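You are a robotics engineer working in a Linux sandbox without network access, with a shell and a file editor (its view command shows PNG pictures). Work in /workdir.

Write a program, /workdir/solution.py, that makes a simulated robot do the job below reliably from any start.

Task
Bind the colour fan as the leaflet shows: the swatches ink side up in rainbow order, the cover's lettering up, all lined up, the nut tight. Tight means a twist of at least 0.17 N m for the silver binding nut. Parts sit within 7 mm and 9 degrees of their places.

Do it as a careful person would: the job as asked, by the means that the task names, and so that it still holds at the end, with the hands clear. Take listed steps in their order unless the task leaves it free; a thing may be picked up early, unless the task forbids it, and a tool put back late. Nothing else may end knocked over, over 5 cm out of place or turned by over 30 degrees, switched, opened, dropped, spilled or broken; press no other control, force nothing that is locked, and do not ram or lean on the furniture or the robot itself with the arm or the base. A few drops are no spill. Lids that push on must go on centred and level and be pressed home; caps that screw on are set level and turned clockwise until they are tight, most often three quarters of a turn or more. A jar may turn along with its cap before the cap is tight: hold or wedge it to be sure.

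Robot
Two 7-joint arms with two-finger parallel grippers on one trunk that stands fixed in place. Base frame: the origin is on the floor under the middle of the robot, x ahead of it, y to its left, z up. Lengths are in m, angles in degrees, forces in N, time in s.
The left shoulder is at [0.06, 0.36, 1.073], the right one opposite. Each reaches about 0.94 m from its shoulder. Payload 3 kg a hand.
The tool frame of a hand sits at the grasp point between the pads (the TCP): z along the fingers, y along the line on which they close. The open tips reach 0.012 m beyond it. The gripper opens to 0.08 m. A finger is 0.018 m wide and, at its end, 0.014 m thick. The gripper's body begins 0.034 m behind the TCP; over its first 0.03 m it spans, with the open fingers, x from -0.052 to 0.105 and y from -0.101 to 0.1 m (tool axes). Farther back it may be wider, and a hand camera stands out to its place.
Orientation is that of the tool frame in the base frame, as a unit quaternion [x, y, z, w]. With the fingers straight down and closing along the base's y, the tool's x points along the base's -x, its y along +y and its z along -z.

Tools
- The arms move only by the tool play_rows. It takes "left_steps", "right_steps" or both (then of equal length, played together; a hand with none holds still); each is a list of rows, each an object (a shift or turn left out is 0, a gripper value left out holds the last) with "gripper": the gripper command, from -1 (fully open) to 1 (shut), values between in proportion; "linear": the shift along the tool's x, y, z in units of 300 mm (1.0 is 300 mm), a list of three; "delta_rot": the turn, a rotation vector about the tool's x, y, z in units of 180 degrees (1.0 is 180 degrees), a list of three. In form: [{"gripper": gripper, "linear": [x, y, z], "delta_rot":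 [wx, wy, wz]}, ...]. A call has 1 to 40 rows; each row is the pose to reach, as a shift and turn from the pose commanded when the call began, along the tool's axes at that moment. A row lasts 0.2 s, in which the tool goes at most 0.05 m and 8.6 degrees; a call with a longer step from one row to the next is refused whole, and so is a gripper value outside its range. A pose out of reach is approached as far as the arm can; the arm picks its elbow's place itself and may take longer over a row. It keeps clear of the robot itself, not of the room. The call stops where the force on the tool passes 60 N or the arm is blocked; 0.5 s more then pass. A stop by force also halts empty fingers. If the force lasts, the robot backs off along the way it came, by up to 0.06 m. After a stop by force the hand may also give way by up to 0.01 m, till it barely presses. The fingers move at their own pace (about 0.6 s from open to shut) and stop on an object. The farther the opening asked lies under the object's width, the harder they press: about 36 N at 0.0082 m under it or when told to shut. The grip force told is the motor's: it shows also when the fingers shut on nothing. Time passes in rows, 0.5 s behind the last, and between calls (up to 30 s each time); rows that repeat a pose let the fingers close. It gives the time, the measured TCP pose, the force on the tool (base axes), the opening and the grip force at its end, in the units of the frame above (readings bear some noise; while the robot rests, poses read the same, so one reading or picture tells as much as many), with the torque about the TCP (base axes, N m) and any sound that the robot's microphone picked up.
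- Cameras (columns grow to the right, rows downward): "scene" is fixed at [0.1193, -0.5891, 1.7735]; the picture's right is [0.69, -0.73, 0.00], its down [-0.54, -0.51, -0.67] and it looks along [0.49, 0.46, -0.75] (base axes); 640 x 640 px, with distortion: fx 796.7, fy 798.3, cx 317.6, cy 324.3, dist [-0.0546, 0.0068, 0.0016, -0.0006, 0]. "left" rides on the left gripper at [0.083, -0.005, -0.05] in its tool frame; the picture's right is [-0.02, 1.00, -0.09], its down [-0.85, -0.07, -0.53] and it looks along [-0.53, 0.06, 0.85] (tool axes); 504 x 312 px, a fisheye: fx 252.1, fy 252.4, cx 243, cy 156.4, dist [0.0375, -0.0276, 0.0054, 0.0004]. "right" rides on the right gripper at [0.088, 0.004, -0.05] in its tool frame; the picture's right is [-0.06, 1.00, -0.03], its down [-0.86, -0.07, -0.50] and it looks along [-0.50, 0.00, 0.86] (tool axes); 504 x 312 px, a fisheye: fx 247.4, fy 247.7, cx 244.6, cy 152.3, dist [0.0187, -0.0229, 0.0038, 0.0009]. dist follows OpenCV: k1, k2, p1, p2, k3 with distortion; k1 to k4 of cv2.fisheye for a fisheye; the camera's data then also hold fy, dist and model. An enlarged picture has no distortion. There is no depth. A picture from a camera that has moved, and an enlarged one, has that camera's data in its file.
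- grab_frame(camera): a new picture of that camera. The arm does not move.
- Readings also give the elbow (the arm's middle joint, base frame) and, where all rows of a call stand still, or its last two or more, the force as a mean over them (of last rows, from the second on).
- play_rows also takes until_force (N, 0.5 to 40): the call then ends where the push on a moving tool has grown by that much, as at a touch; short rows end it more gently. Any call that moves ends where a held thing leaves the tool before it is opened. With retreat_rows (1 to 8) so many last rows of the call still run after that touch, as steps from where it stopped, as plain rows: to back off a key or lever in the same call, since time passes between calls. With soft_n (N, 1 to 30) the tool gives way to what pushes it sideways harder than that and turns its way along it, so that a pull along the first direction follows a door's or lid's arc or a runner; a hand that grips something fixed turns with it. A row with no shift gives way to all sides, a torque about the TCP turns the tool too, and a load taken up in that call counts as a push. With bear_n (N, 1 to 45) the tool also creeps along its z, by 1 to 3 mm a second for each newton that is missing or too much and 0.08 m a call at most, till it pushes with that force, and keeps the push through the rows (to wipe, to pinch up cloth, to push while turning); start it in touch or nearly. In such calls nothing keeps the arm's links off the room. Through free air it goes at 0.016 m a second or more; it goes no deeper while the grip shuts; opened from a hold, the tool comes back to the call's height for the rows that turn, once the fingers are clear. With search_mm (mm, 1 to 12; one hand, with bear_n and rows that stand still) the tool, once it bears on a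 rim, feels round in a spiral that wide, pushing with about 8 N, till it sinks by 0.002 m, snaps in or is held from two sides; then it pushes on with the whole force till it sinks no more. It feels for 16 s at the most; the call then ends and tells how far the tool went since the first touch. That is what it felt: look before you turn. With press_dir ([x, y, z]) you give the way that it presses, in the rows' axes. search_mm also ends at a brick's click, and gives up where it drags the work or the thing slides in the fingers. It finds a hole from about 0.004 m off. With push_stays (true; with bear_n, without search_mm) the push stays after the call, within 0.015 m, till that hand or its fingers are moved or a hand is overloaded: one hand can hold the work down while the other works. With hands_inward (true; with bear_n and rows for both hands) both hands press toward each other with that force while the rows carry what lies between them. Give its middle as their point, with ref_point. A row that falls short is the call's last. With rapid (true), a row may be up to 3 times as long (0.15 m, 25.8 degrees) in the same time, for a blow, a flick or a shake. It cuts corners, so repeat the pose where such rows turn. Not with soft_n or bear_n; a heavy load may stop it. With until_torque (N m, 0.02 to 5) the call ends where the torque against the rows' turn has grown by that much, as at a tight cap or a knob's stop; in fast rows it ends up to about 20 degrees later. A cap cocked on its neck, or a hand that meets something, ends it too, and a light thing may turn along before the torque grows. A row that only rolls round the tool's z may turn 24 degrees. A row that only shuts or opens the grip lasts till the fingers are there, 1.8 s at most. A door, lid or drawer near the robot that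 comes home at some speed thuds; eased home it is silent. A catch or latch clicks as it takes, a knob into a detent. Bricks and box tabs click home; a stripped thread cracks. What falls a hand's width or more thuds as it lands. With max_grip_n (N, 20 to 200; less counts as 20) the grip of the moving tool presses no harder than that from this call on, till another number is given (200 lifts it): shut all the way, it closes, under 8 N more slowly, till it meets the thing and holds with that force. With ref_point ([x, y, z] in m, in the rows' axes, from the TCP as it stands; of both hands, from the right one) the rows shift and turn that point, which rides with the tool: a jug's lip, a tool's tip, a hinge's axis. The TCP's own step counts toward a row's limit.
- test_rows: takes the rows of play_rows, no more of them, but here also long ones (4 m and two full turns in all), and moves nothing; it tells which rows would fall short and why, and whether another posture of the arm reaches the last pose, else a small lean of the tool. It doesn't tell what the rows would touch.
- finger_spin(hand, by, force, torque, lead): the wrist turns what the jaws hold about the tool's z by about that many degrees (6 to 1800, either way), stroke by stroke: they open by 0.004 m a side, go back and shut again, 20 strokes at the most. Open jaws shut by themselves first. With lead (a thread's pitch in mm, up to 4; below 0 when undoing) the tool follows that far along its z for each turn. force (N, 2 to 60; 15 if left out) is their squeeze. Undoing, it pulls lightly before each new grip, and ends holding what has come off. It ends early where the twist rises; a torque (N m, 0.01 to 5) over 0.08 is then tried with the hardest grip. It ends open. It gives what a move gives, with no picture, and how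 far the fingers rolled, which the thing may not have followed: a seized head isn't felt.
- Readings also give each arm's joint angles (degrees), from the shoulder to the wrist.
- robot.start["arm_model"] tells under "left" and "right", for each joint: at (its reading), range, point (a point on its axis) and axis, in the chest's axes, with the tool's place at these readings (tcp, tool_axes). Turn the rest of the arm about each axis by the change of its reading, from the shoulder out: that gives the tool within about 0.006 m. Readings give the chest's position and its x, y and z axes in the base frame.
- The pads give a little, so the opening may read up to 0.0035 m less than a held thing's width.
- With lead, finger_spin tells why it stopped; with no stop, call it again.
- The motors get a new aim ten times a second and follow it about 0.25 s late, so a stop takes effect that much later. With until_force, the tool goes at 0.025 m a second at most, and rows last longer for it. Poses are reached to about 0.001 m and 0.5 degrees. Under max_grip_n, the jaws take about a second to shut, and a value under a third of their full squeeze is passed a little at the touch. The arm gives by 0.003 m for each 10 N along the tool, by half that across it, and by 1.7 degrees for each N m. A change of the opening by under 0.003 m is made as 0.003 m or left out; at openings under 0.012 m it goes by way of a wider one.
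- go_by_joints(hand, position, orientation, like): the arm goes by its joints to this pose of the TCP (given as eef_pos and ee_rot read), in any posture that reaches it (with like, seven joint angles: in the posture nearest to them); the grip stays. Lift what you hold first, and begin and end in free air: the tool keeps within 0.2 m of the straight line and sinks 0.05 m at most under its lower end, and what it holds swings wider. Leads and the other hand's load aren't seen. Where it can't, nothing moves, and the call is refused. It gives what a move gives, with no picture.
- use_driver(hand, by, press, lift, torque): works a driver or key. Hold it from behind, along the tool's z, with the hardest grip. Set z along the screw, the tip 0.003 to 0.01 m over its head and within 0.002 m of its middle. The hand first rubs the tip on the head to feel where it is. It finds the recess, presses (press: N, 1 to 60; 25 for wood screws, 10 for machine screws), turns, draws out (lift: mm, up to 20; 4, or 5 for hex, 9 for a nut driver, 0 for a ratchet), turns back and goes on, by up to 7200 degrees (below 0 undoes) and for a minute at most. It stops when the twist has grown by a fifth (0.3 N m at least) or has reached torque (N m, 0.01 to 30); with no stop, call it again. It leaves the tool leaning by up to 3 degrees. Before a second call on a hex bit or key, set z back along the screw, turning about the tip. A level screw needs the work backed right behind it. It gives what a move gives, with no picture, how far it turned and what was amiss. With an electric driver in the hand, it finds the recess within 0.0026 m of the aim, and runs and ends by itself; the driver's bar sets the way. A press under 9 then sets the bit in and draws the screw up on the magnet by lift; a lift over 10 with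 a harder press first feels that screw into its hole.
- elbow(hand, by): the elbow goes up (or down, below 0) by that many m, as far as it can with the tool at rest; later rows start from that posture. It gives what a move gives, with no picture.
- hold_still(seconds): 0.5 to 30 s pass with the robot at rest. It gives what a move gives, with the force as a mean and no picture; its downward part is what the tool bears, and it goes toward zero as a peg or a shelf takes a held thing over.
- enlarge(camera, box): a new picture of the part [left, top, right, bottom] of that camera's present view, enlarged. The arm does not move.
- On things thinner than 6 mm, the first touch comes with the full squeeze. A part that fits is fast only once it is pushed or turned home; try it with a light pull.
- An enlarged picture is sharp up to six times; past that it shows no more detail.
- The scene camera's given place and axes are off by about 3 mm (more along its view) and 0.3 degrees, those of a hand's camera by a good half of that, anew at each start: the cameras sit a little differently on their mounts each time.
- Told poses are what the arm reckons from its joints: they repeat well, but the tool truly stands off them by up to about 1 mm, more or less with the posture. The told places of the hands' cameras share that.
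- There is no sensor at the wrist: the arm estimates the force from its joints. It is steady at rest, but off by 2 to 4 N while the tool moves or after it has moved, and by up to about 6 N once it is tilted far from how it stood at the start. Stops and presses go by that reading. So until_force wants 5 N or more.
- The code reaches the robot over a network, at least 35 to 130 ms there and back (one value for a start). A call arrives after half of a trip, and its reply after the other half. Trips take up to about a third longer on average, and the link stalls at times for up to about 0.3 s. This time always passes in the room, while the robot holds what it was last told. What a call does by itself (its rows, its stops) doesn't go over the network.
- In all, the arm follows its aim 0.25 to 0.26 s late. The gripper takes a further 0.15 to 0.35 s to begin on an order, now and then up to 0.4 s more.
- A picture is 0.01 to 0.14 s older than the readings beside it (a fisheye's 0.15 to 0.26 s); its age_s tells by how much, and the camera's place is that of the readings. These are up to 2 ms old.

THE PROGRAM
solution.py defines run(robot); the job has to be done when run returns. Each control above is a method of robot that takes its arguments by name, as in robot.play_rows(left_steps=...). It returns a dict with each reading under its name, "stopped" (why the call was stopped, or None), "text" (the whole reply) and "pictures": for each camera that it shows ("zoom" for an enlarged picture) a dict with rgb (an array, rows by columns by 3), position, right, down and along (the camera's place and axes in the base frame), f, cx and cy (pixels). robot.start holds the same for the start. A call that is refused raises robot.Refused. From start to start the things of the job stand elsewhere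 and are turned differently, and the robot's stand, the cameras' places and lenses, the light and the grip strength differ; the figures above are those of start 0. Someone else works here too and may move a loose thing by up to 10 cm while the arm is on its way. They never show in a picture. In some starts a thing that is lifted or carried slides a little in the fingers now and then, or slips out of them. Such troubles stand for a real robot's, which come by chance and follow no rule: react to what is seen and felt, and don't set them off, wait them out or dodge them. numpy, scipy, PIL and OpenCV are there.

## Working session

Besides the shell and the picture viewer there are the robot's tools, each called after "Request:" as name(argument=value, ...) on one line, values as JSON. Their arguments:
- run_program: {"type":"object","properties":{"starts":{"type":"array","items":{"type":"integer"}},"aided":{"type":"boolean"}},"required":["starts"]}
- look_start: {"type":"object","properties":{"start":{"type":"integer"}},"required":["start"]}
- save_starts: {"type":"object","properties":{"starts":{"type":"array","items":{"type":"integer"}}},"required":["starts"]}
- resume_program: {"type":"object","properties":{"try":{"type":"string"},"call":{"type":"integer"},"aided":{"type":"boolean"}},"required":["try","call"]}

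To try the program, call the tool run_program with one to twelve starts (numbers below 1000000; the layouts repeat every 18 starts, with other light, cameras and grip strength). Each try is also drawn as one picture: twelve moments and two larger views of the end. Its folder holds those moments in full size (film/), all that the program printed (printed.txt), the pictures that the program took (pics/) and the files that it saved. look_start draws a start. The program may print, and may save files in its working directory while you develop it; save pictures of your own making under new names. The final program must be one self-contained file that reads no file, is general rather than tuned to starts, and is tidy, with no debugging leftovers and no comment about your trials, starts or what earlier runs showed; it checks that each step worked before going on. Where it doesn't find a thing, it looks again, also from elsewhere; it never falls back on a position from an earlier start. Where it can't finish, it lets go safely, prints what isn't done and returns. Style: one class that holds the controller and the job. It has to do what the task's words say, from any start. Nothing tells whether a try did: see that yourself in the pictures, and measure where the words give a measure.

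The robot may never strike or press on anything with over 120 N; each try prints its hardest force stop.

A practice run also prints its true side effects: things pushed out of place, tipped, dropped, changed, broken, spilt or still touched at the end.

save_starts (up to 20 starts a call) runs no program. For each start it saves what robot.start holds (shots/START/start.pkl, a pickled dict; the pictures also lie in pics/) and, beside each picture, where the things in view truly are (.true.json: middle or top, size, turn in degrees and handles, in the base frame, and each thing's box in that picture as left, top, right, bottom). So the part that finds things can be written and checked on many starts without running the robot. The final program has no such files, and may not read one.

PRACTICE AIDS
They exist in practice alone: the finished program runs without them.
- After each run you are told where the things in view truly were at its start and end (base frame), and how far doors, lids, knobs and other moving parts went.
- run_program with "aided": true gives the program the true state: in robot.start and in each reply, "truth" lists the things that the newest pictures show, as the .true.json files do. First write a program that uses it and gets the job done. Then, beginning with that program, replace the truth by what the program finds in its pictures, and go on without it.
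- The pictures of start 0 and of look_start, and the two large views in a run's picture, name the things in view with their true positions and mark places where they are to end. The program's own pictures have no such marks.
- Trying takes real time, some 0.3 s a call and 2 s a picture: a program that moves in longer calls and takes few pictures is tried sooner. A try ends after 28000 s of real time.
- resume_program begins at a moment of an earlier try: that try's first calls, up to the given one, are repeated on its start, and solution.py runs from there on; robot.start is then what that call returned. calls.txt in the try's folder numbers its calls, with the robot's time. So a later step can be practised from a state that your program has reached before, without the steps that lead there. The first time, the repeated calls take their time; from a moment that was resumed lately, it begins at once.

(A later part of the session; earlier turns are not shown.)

View /workdir/view/sheet_222.png

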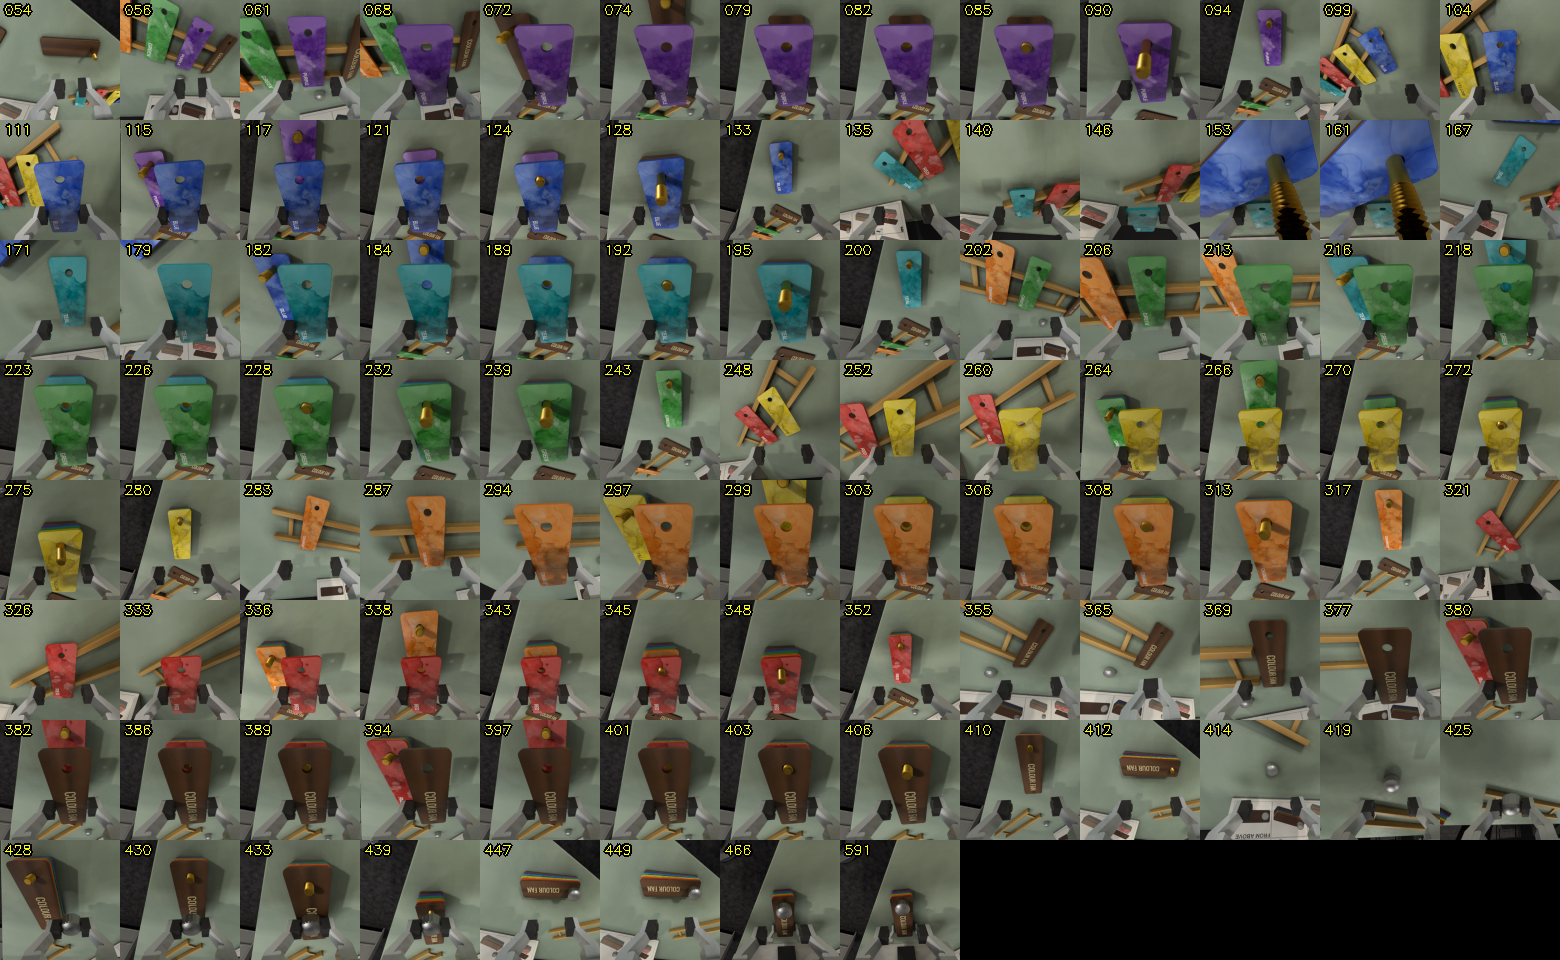

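View /workdir/view/sheet_223.png

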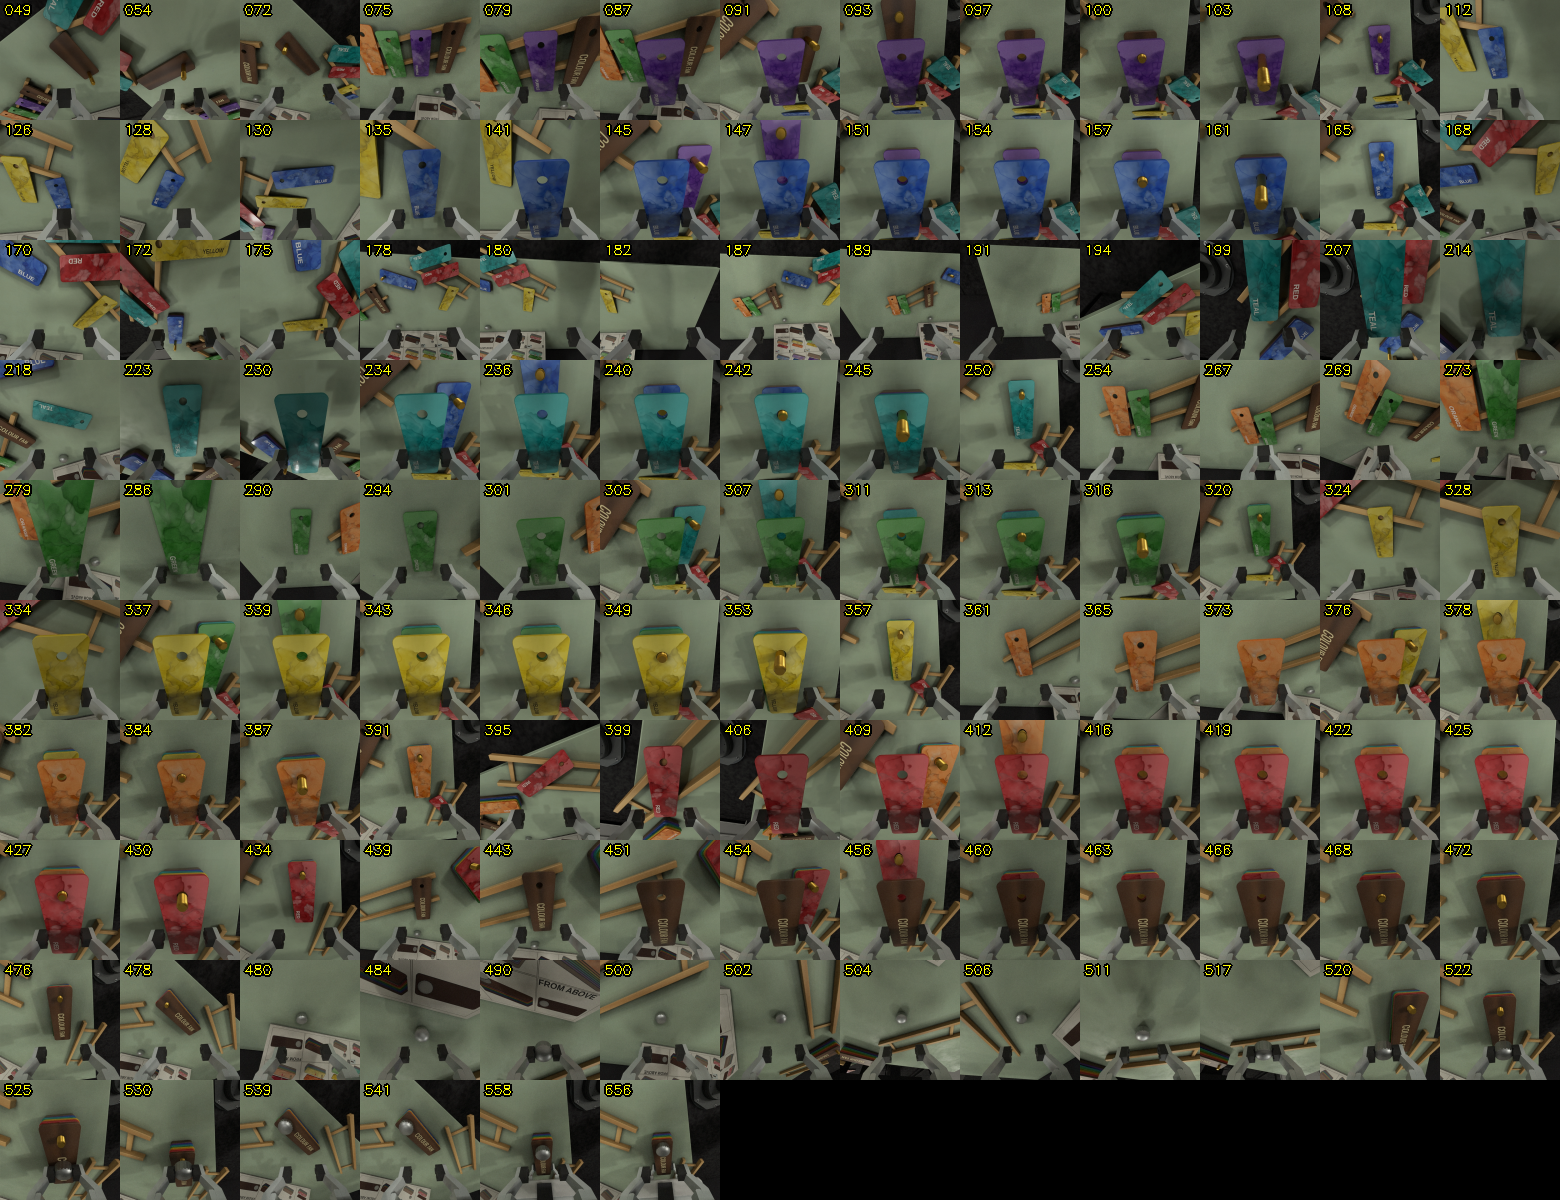

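View /workdir/view/sheet_229.png

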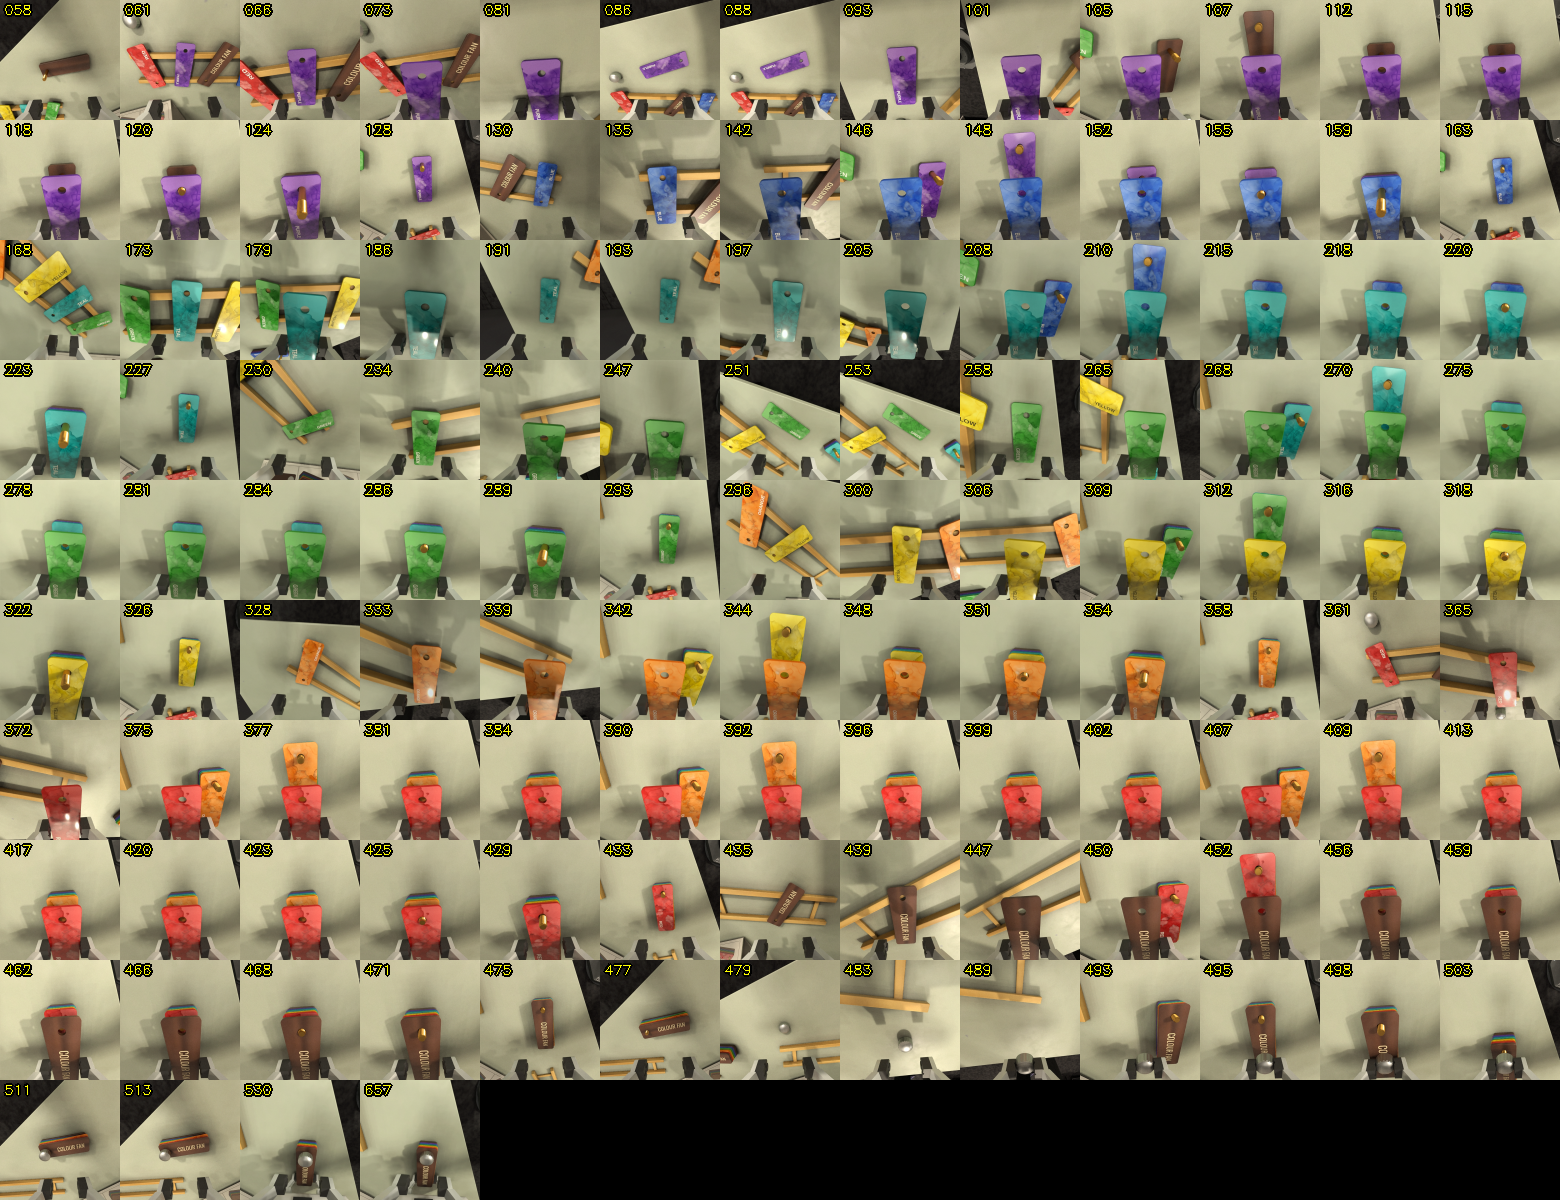

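View /workdir/view/sheet_227.png

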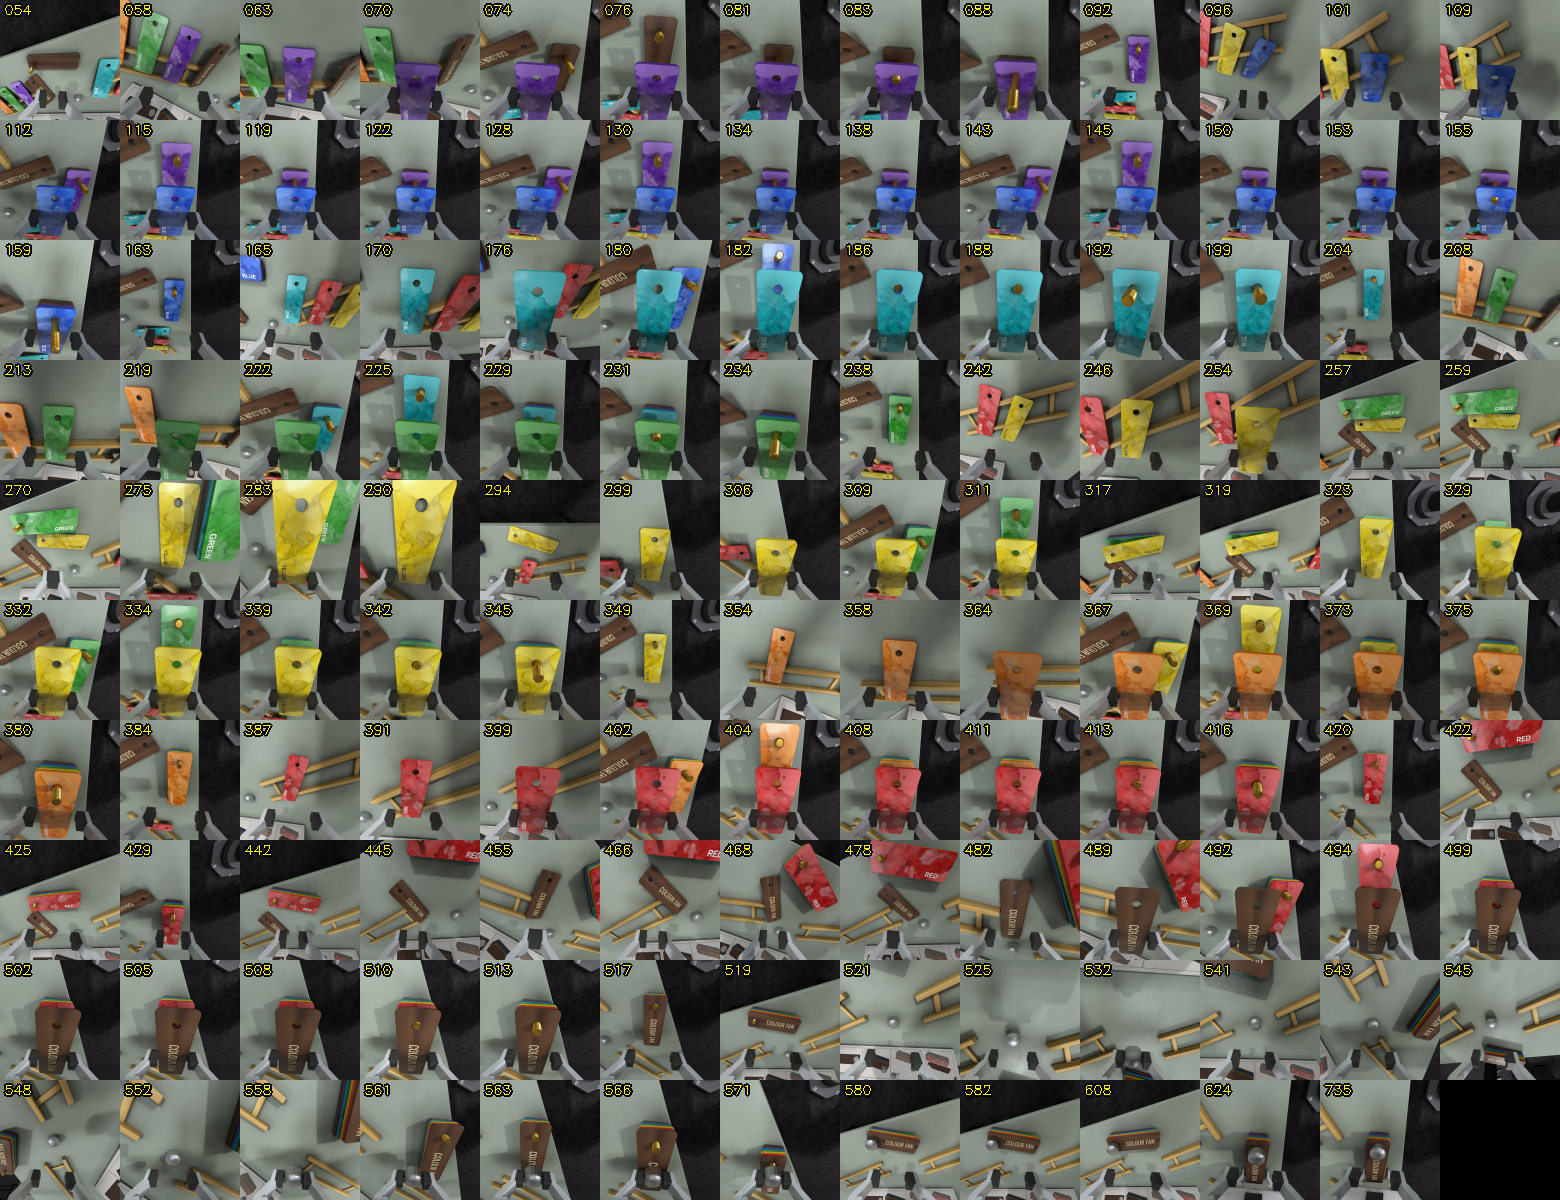

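View /workdir/view/sheet_230.png

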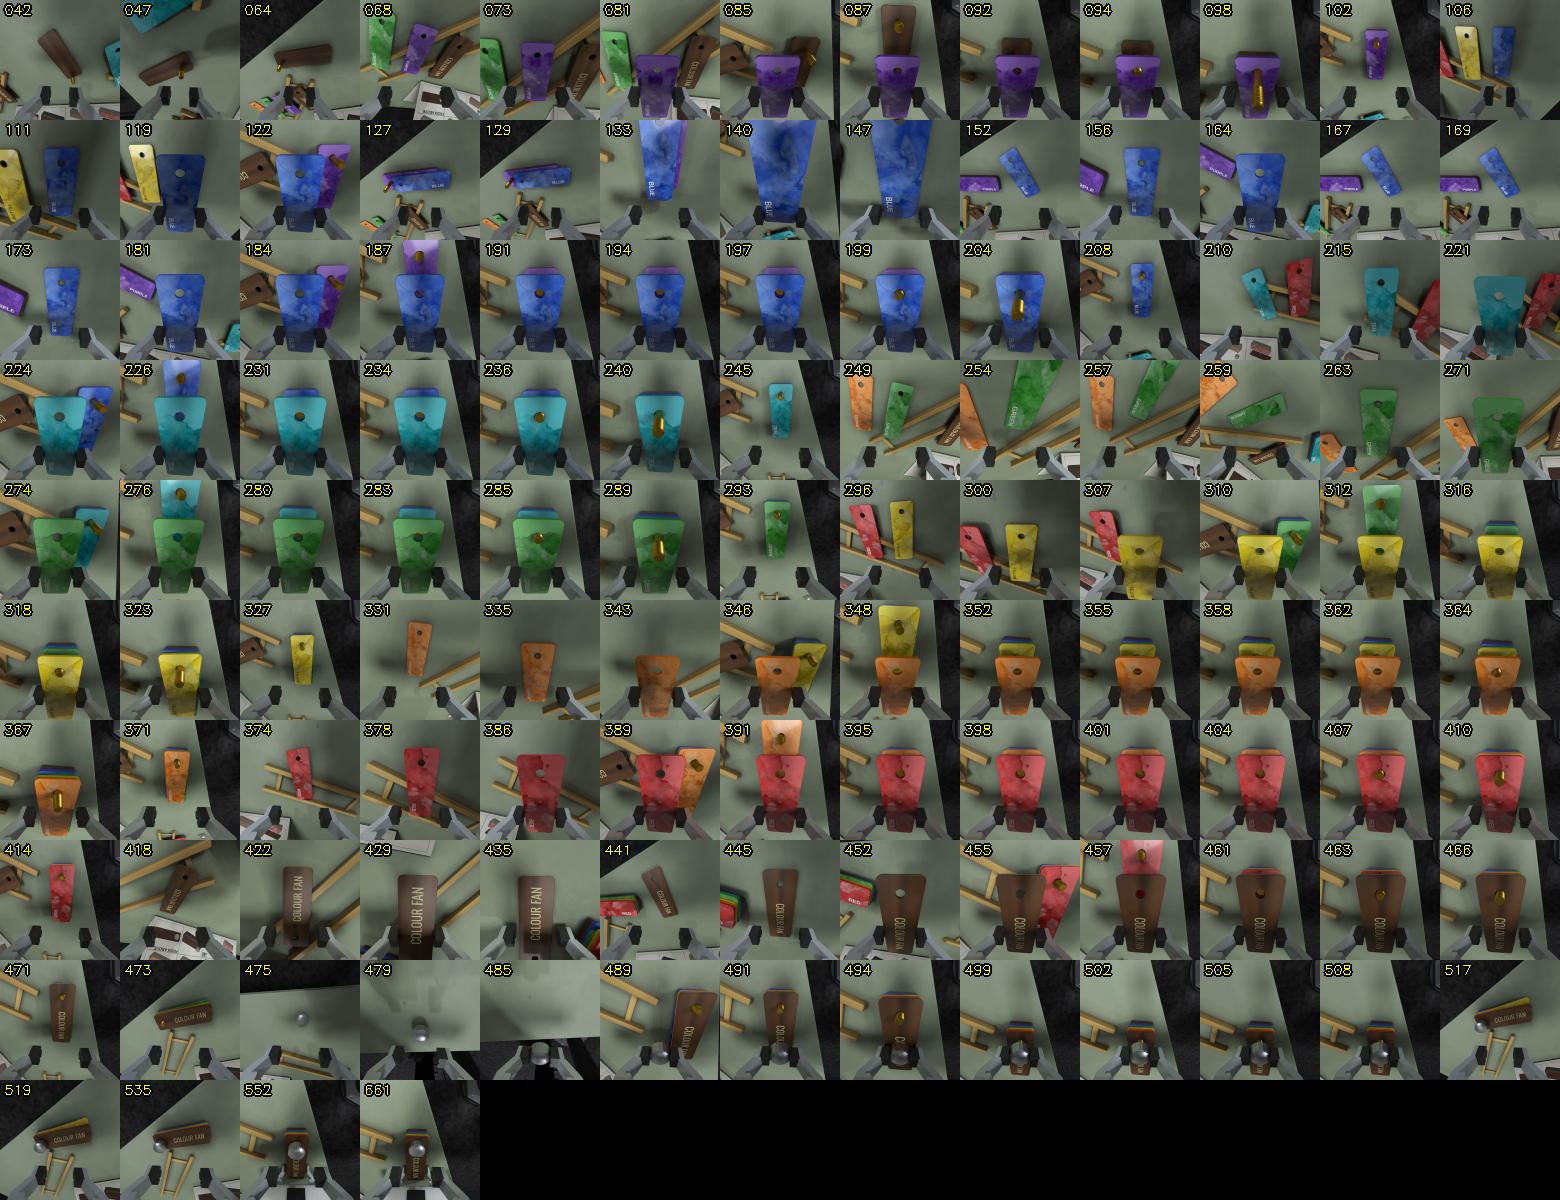

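View /workdir/view/sheet_225.png

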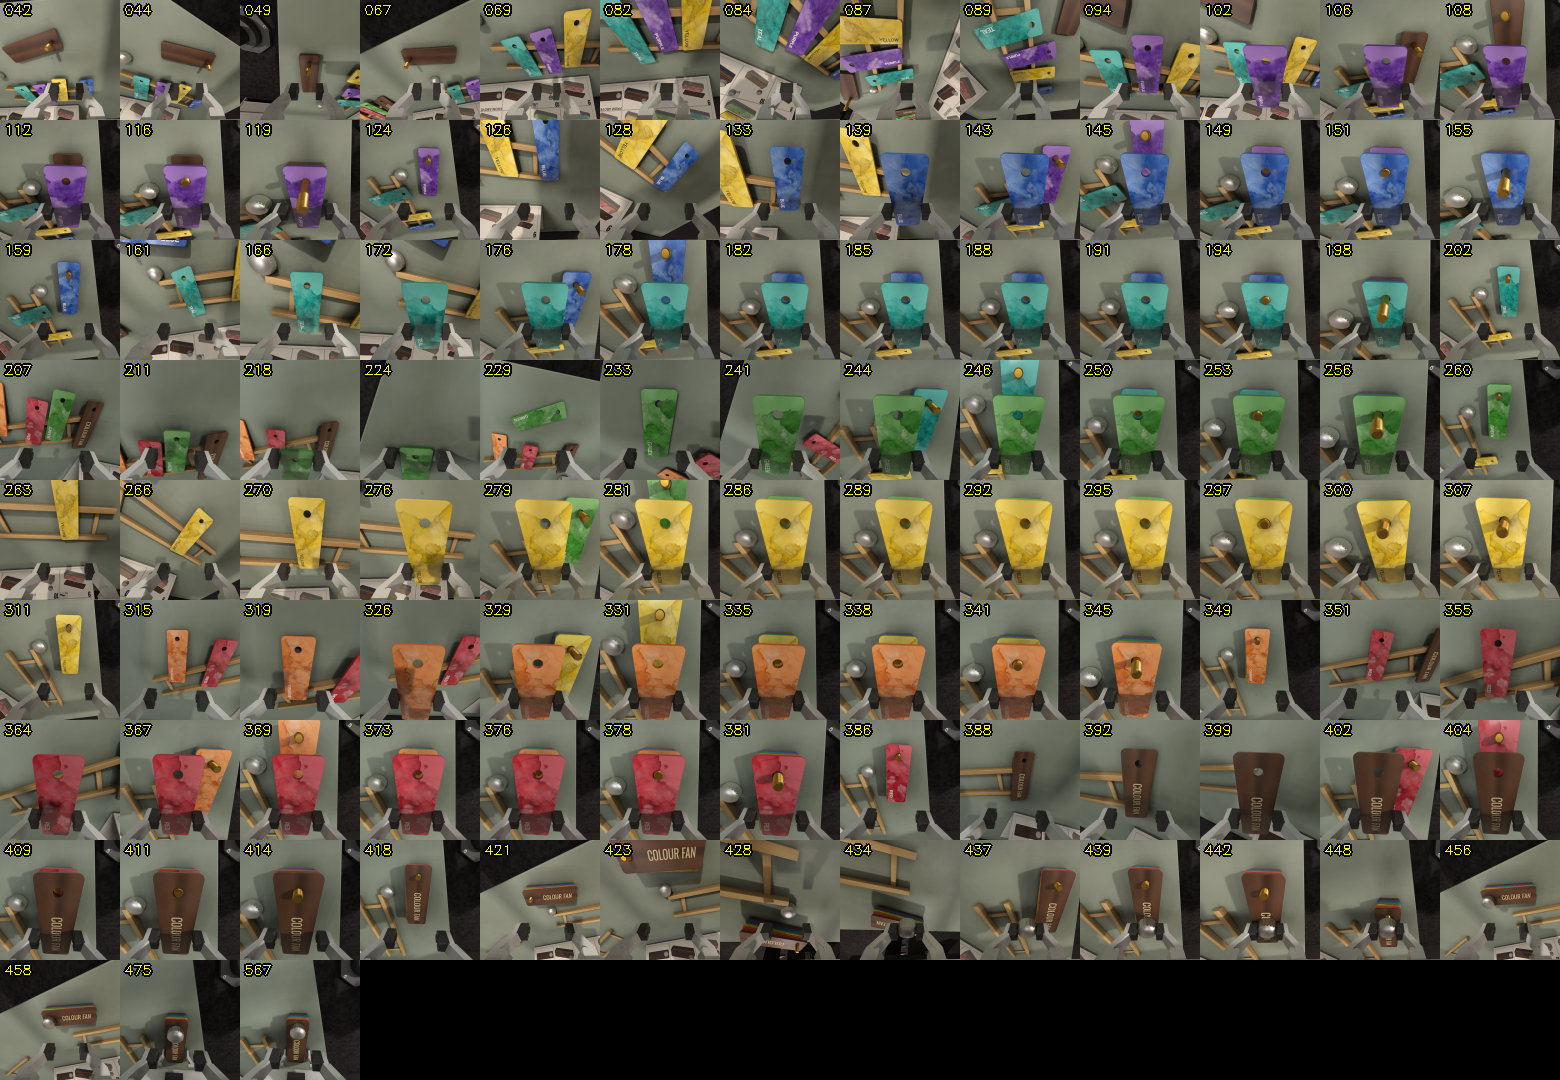

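View /workdir/view/sheet_228.png

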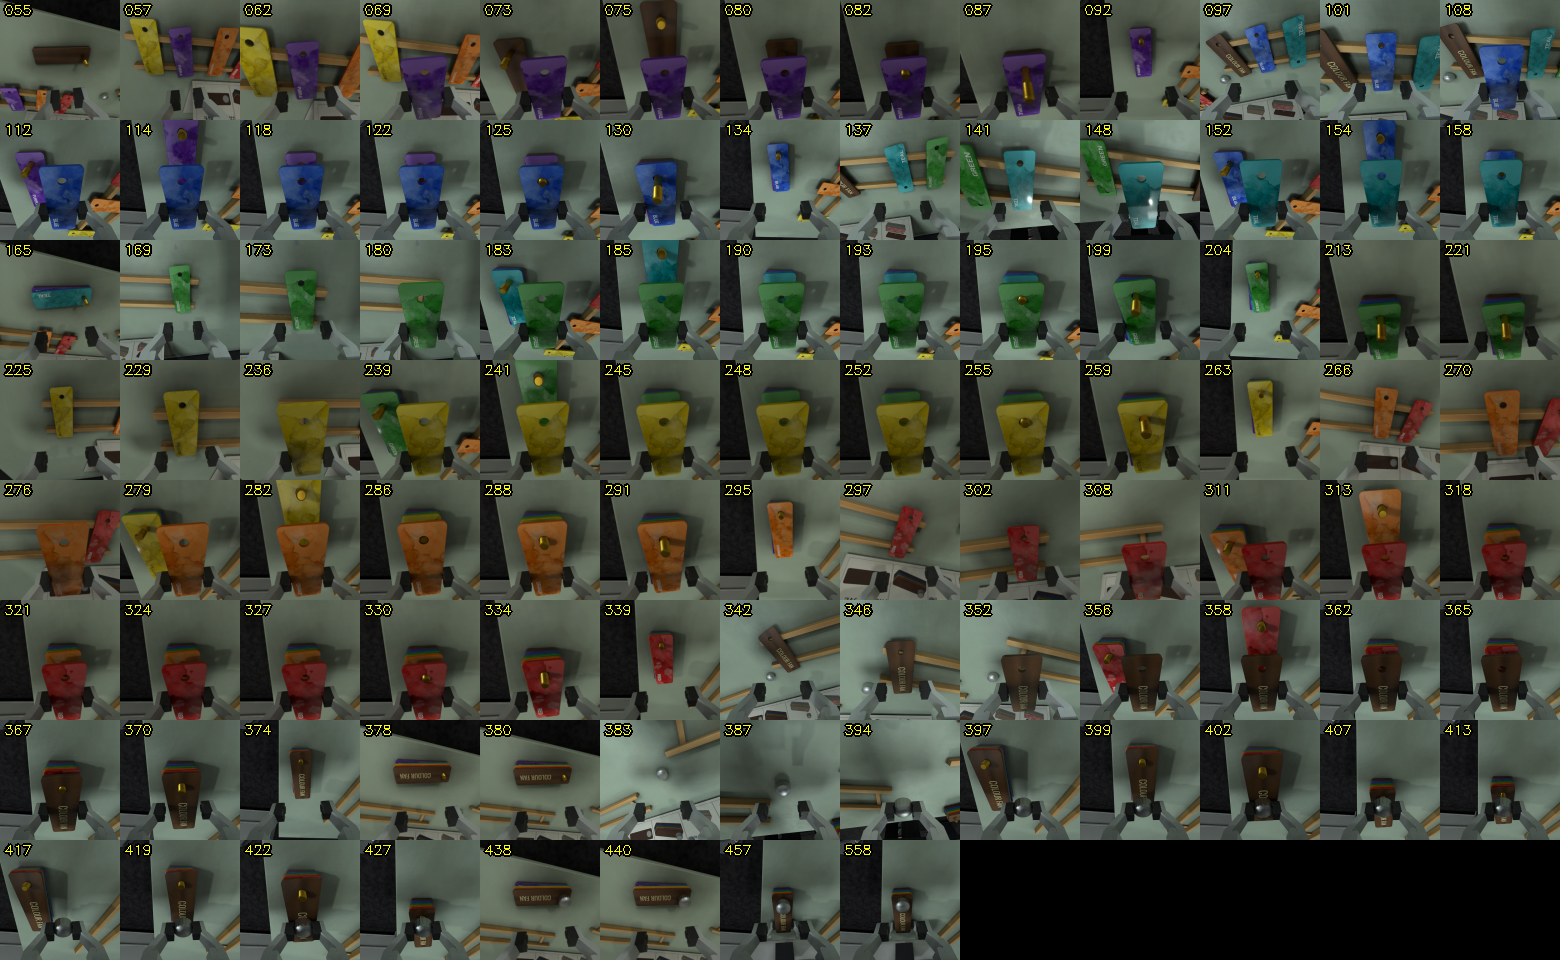

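View /workdir/view/sheet_221.png

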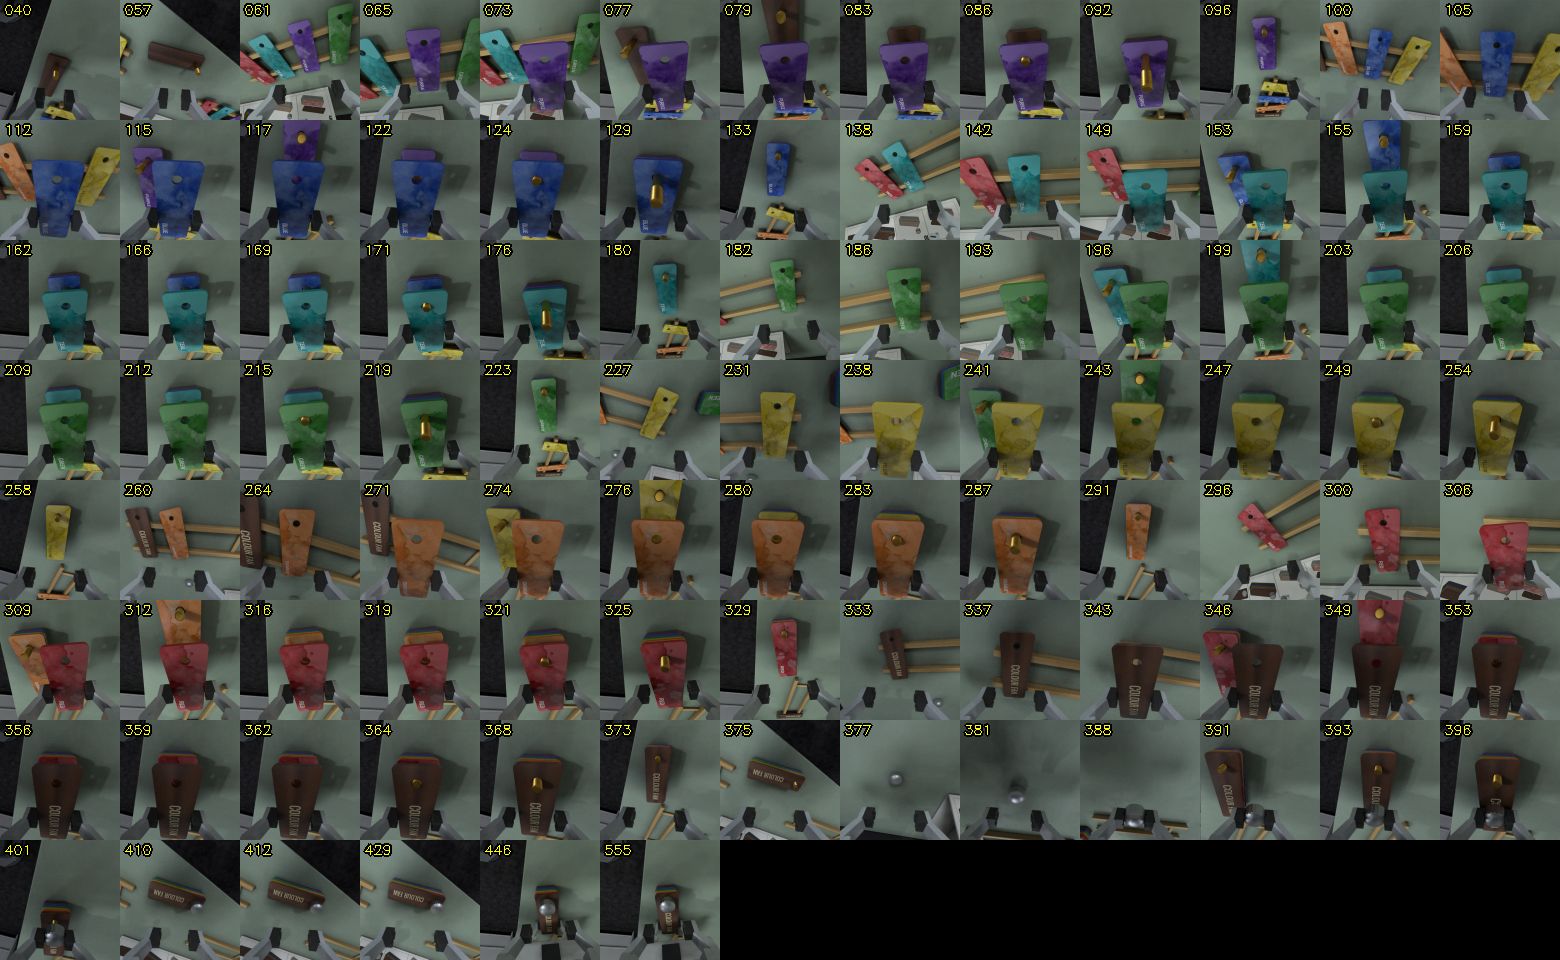

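View /workdir/view/sheet_224.png

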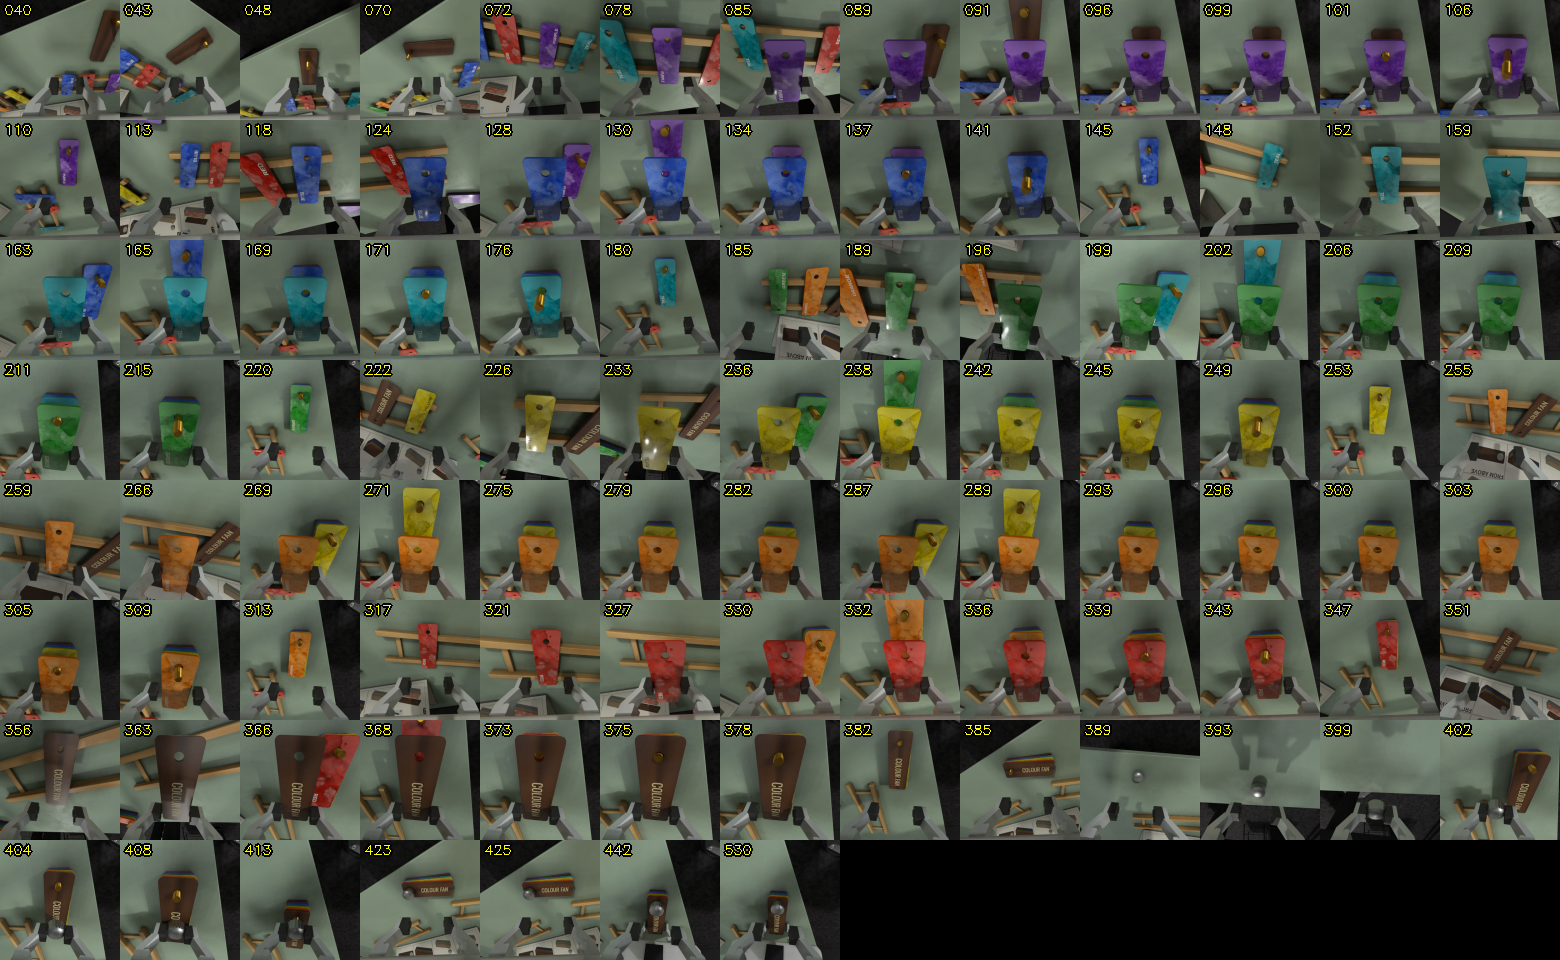

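View /workdir/view/sheet_226.png

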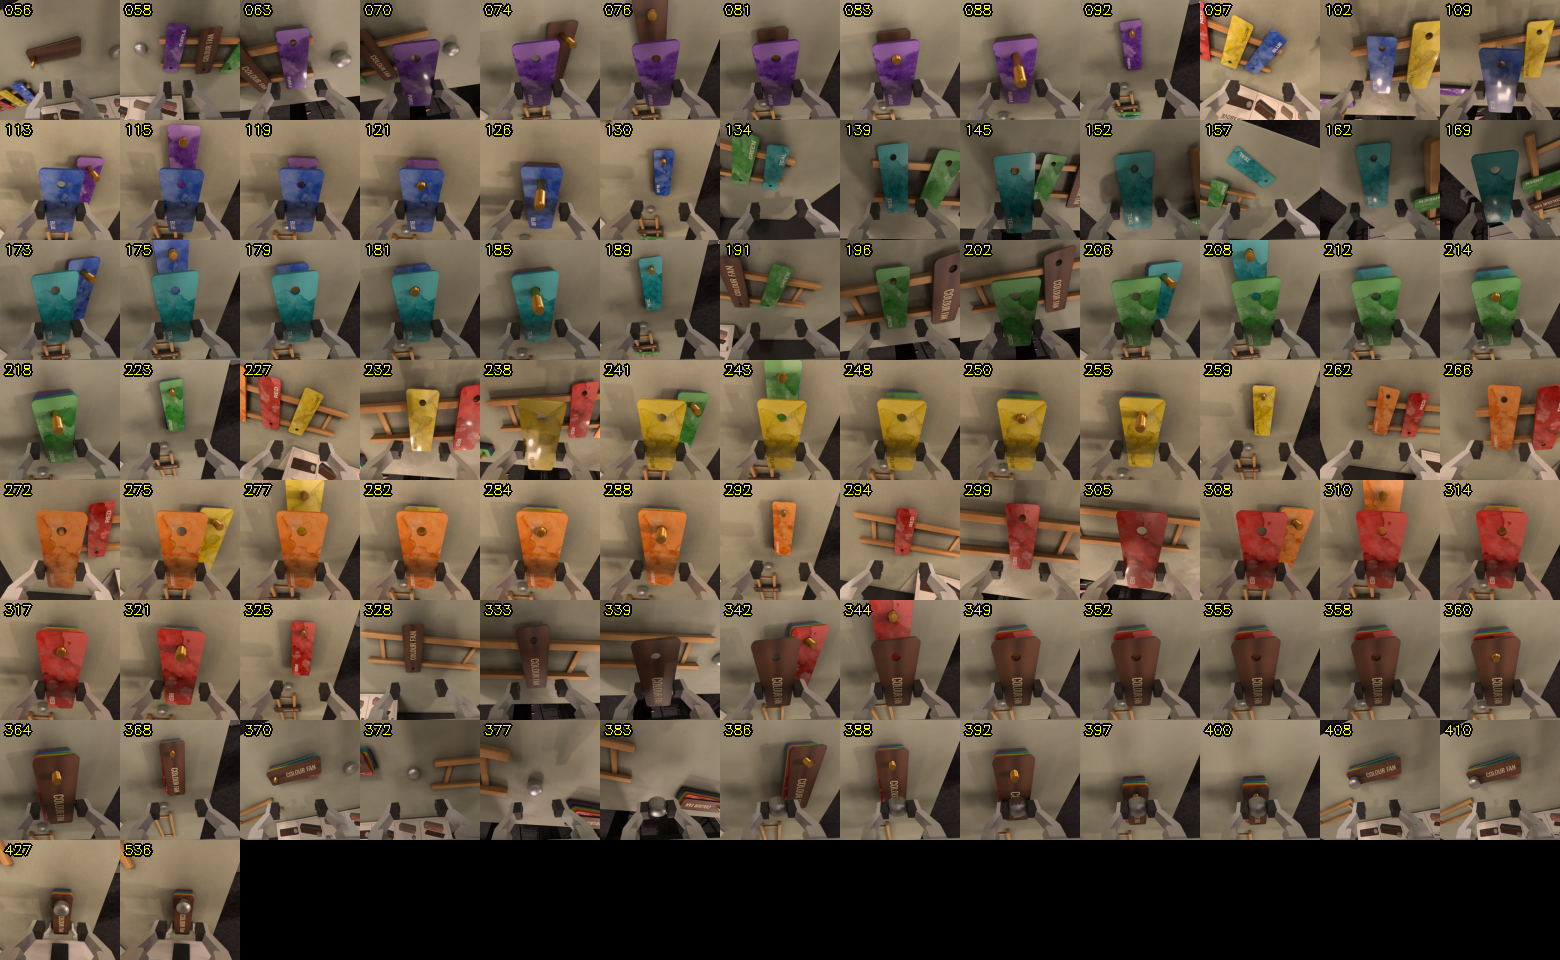

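View /workdir/view/sheet_232.png

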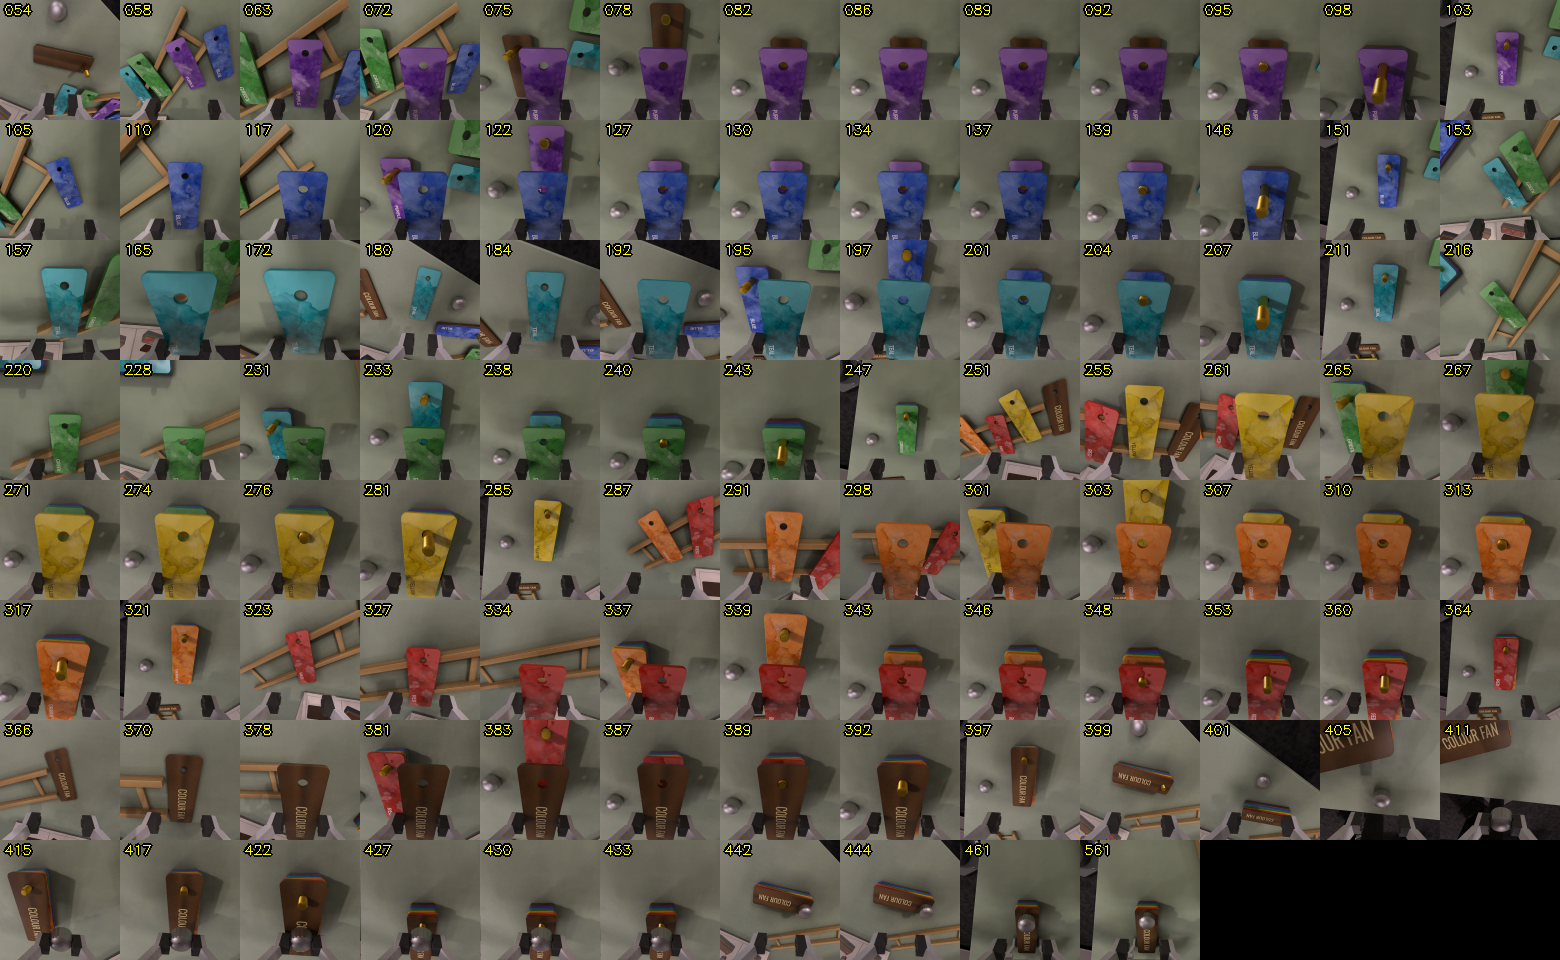

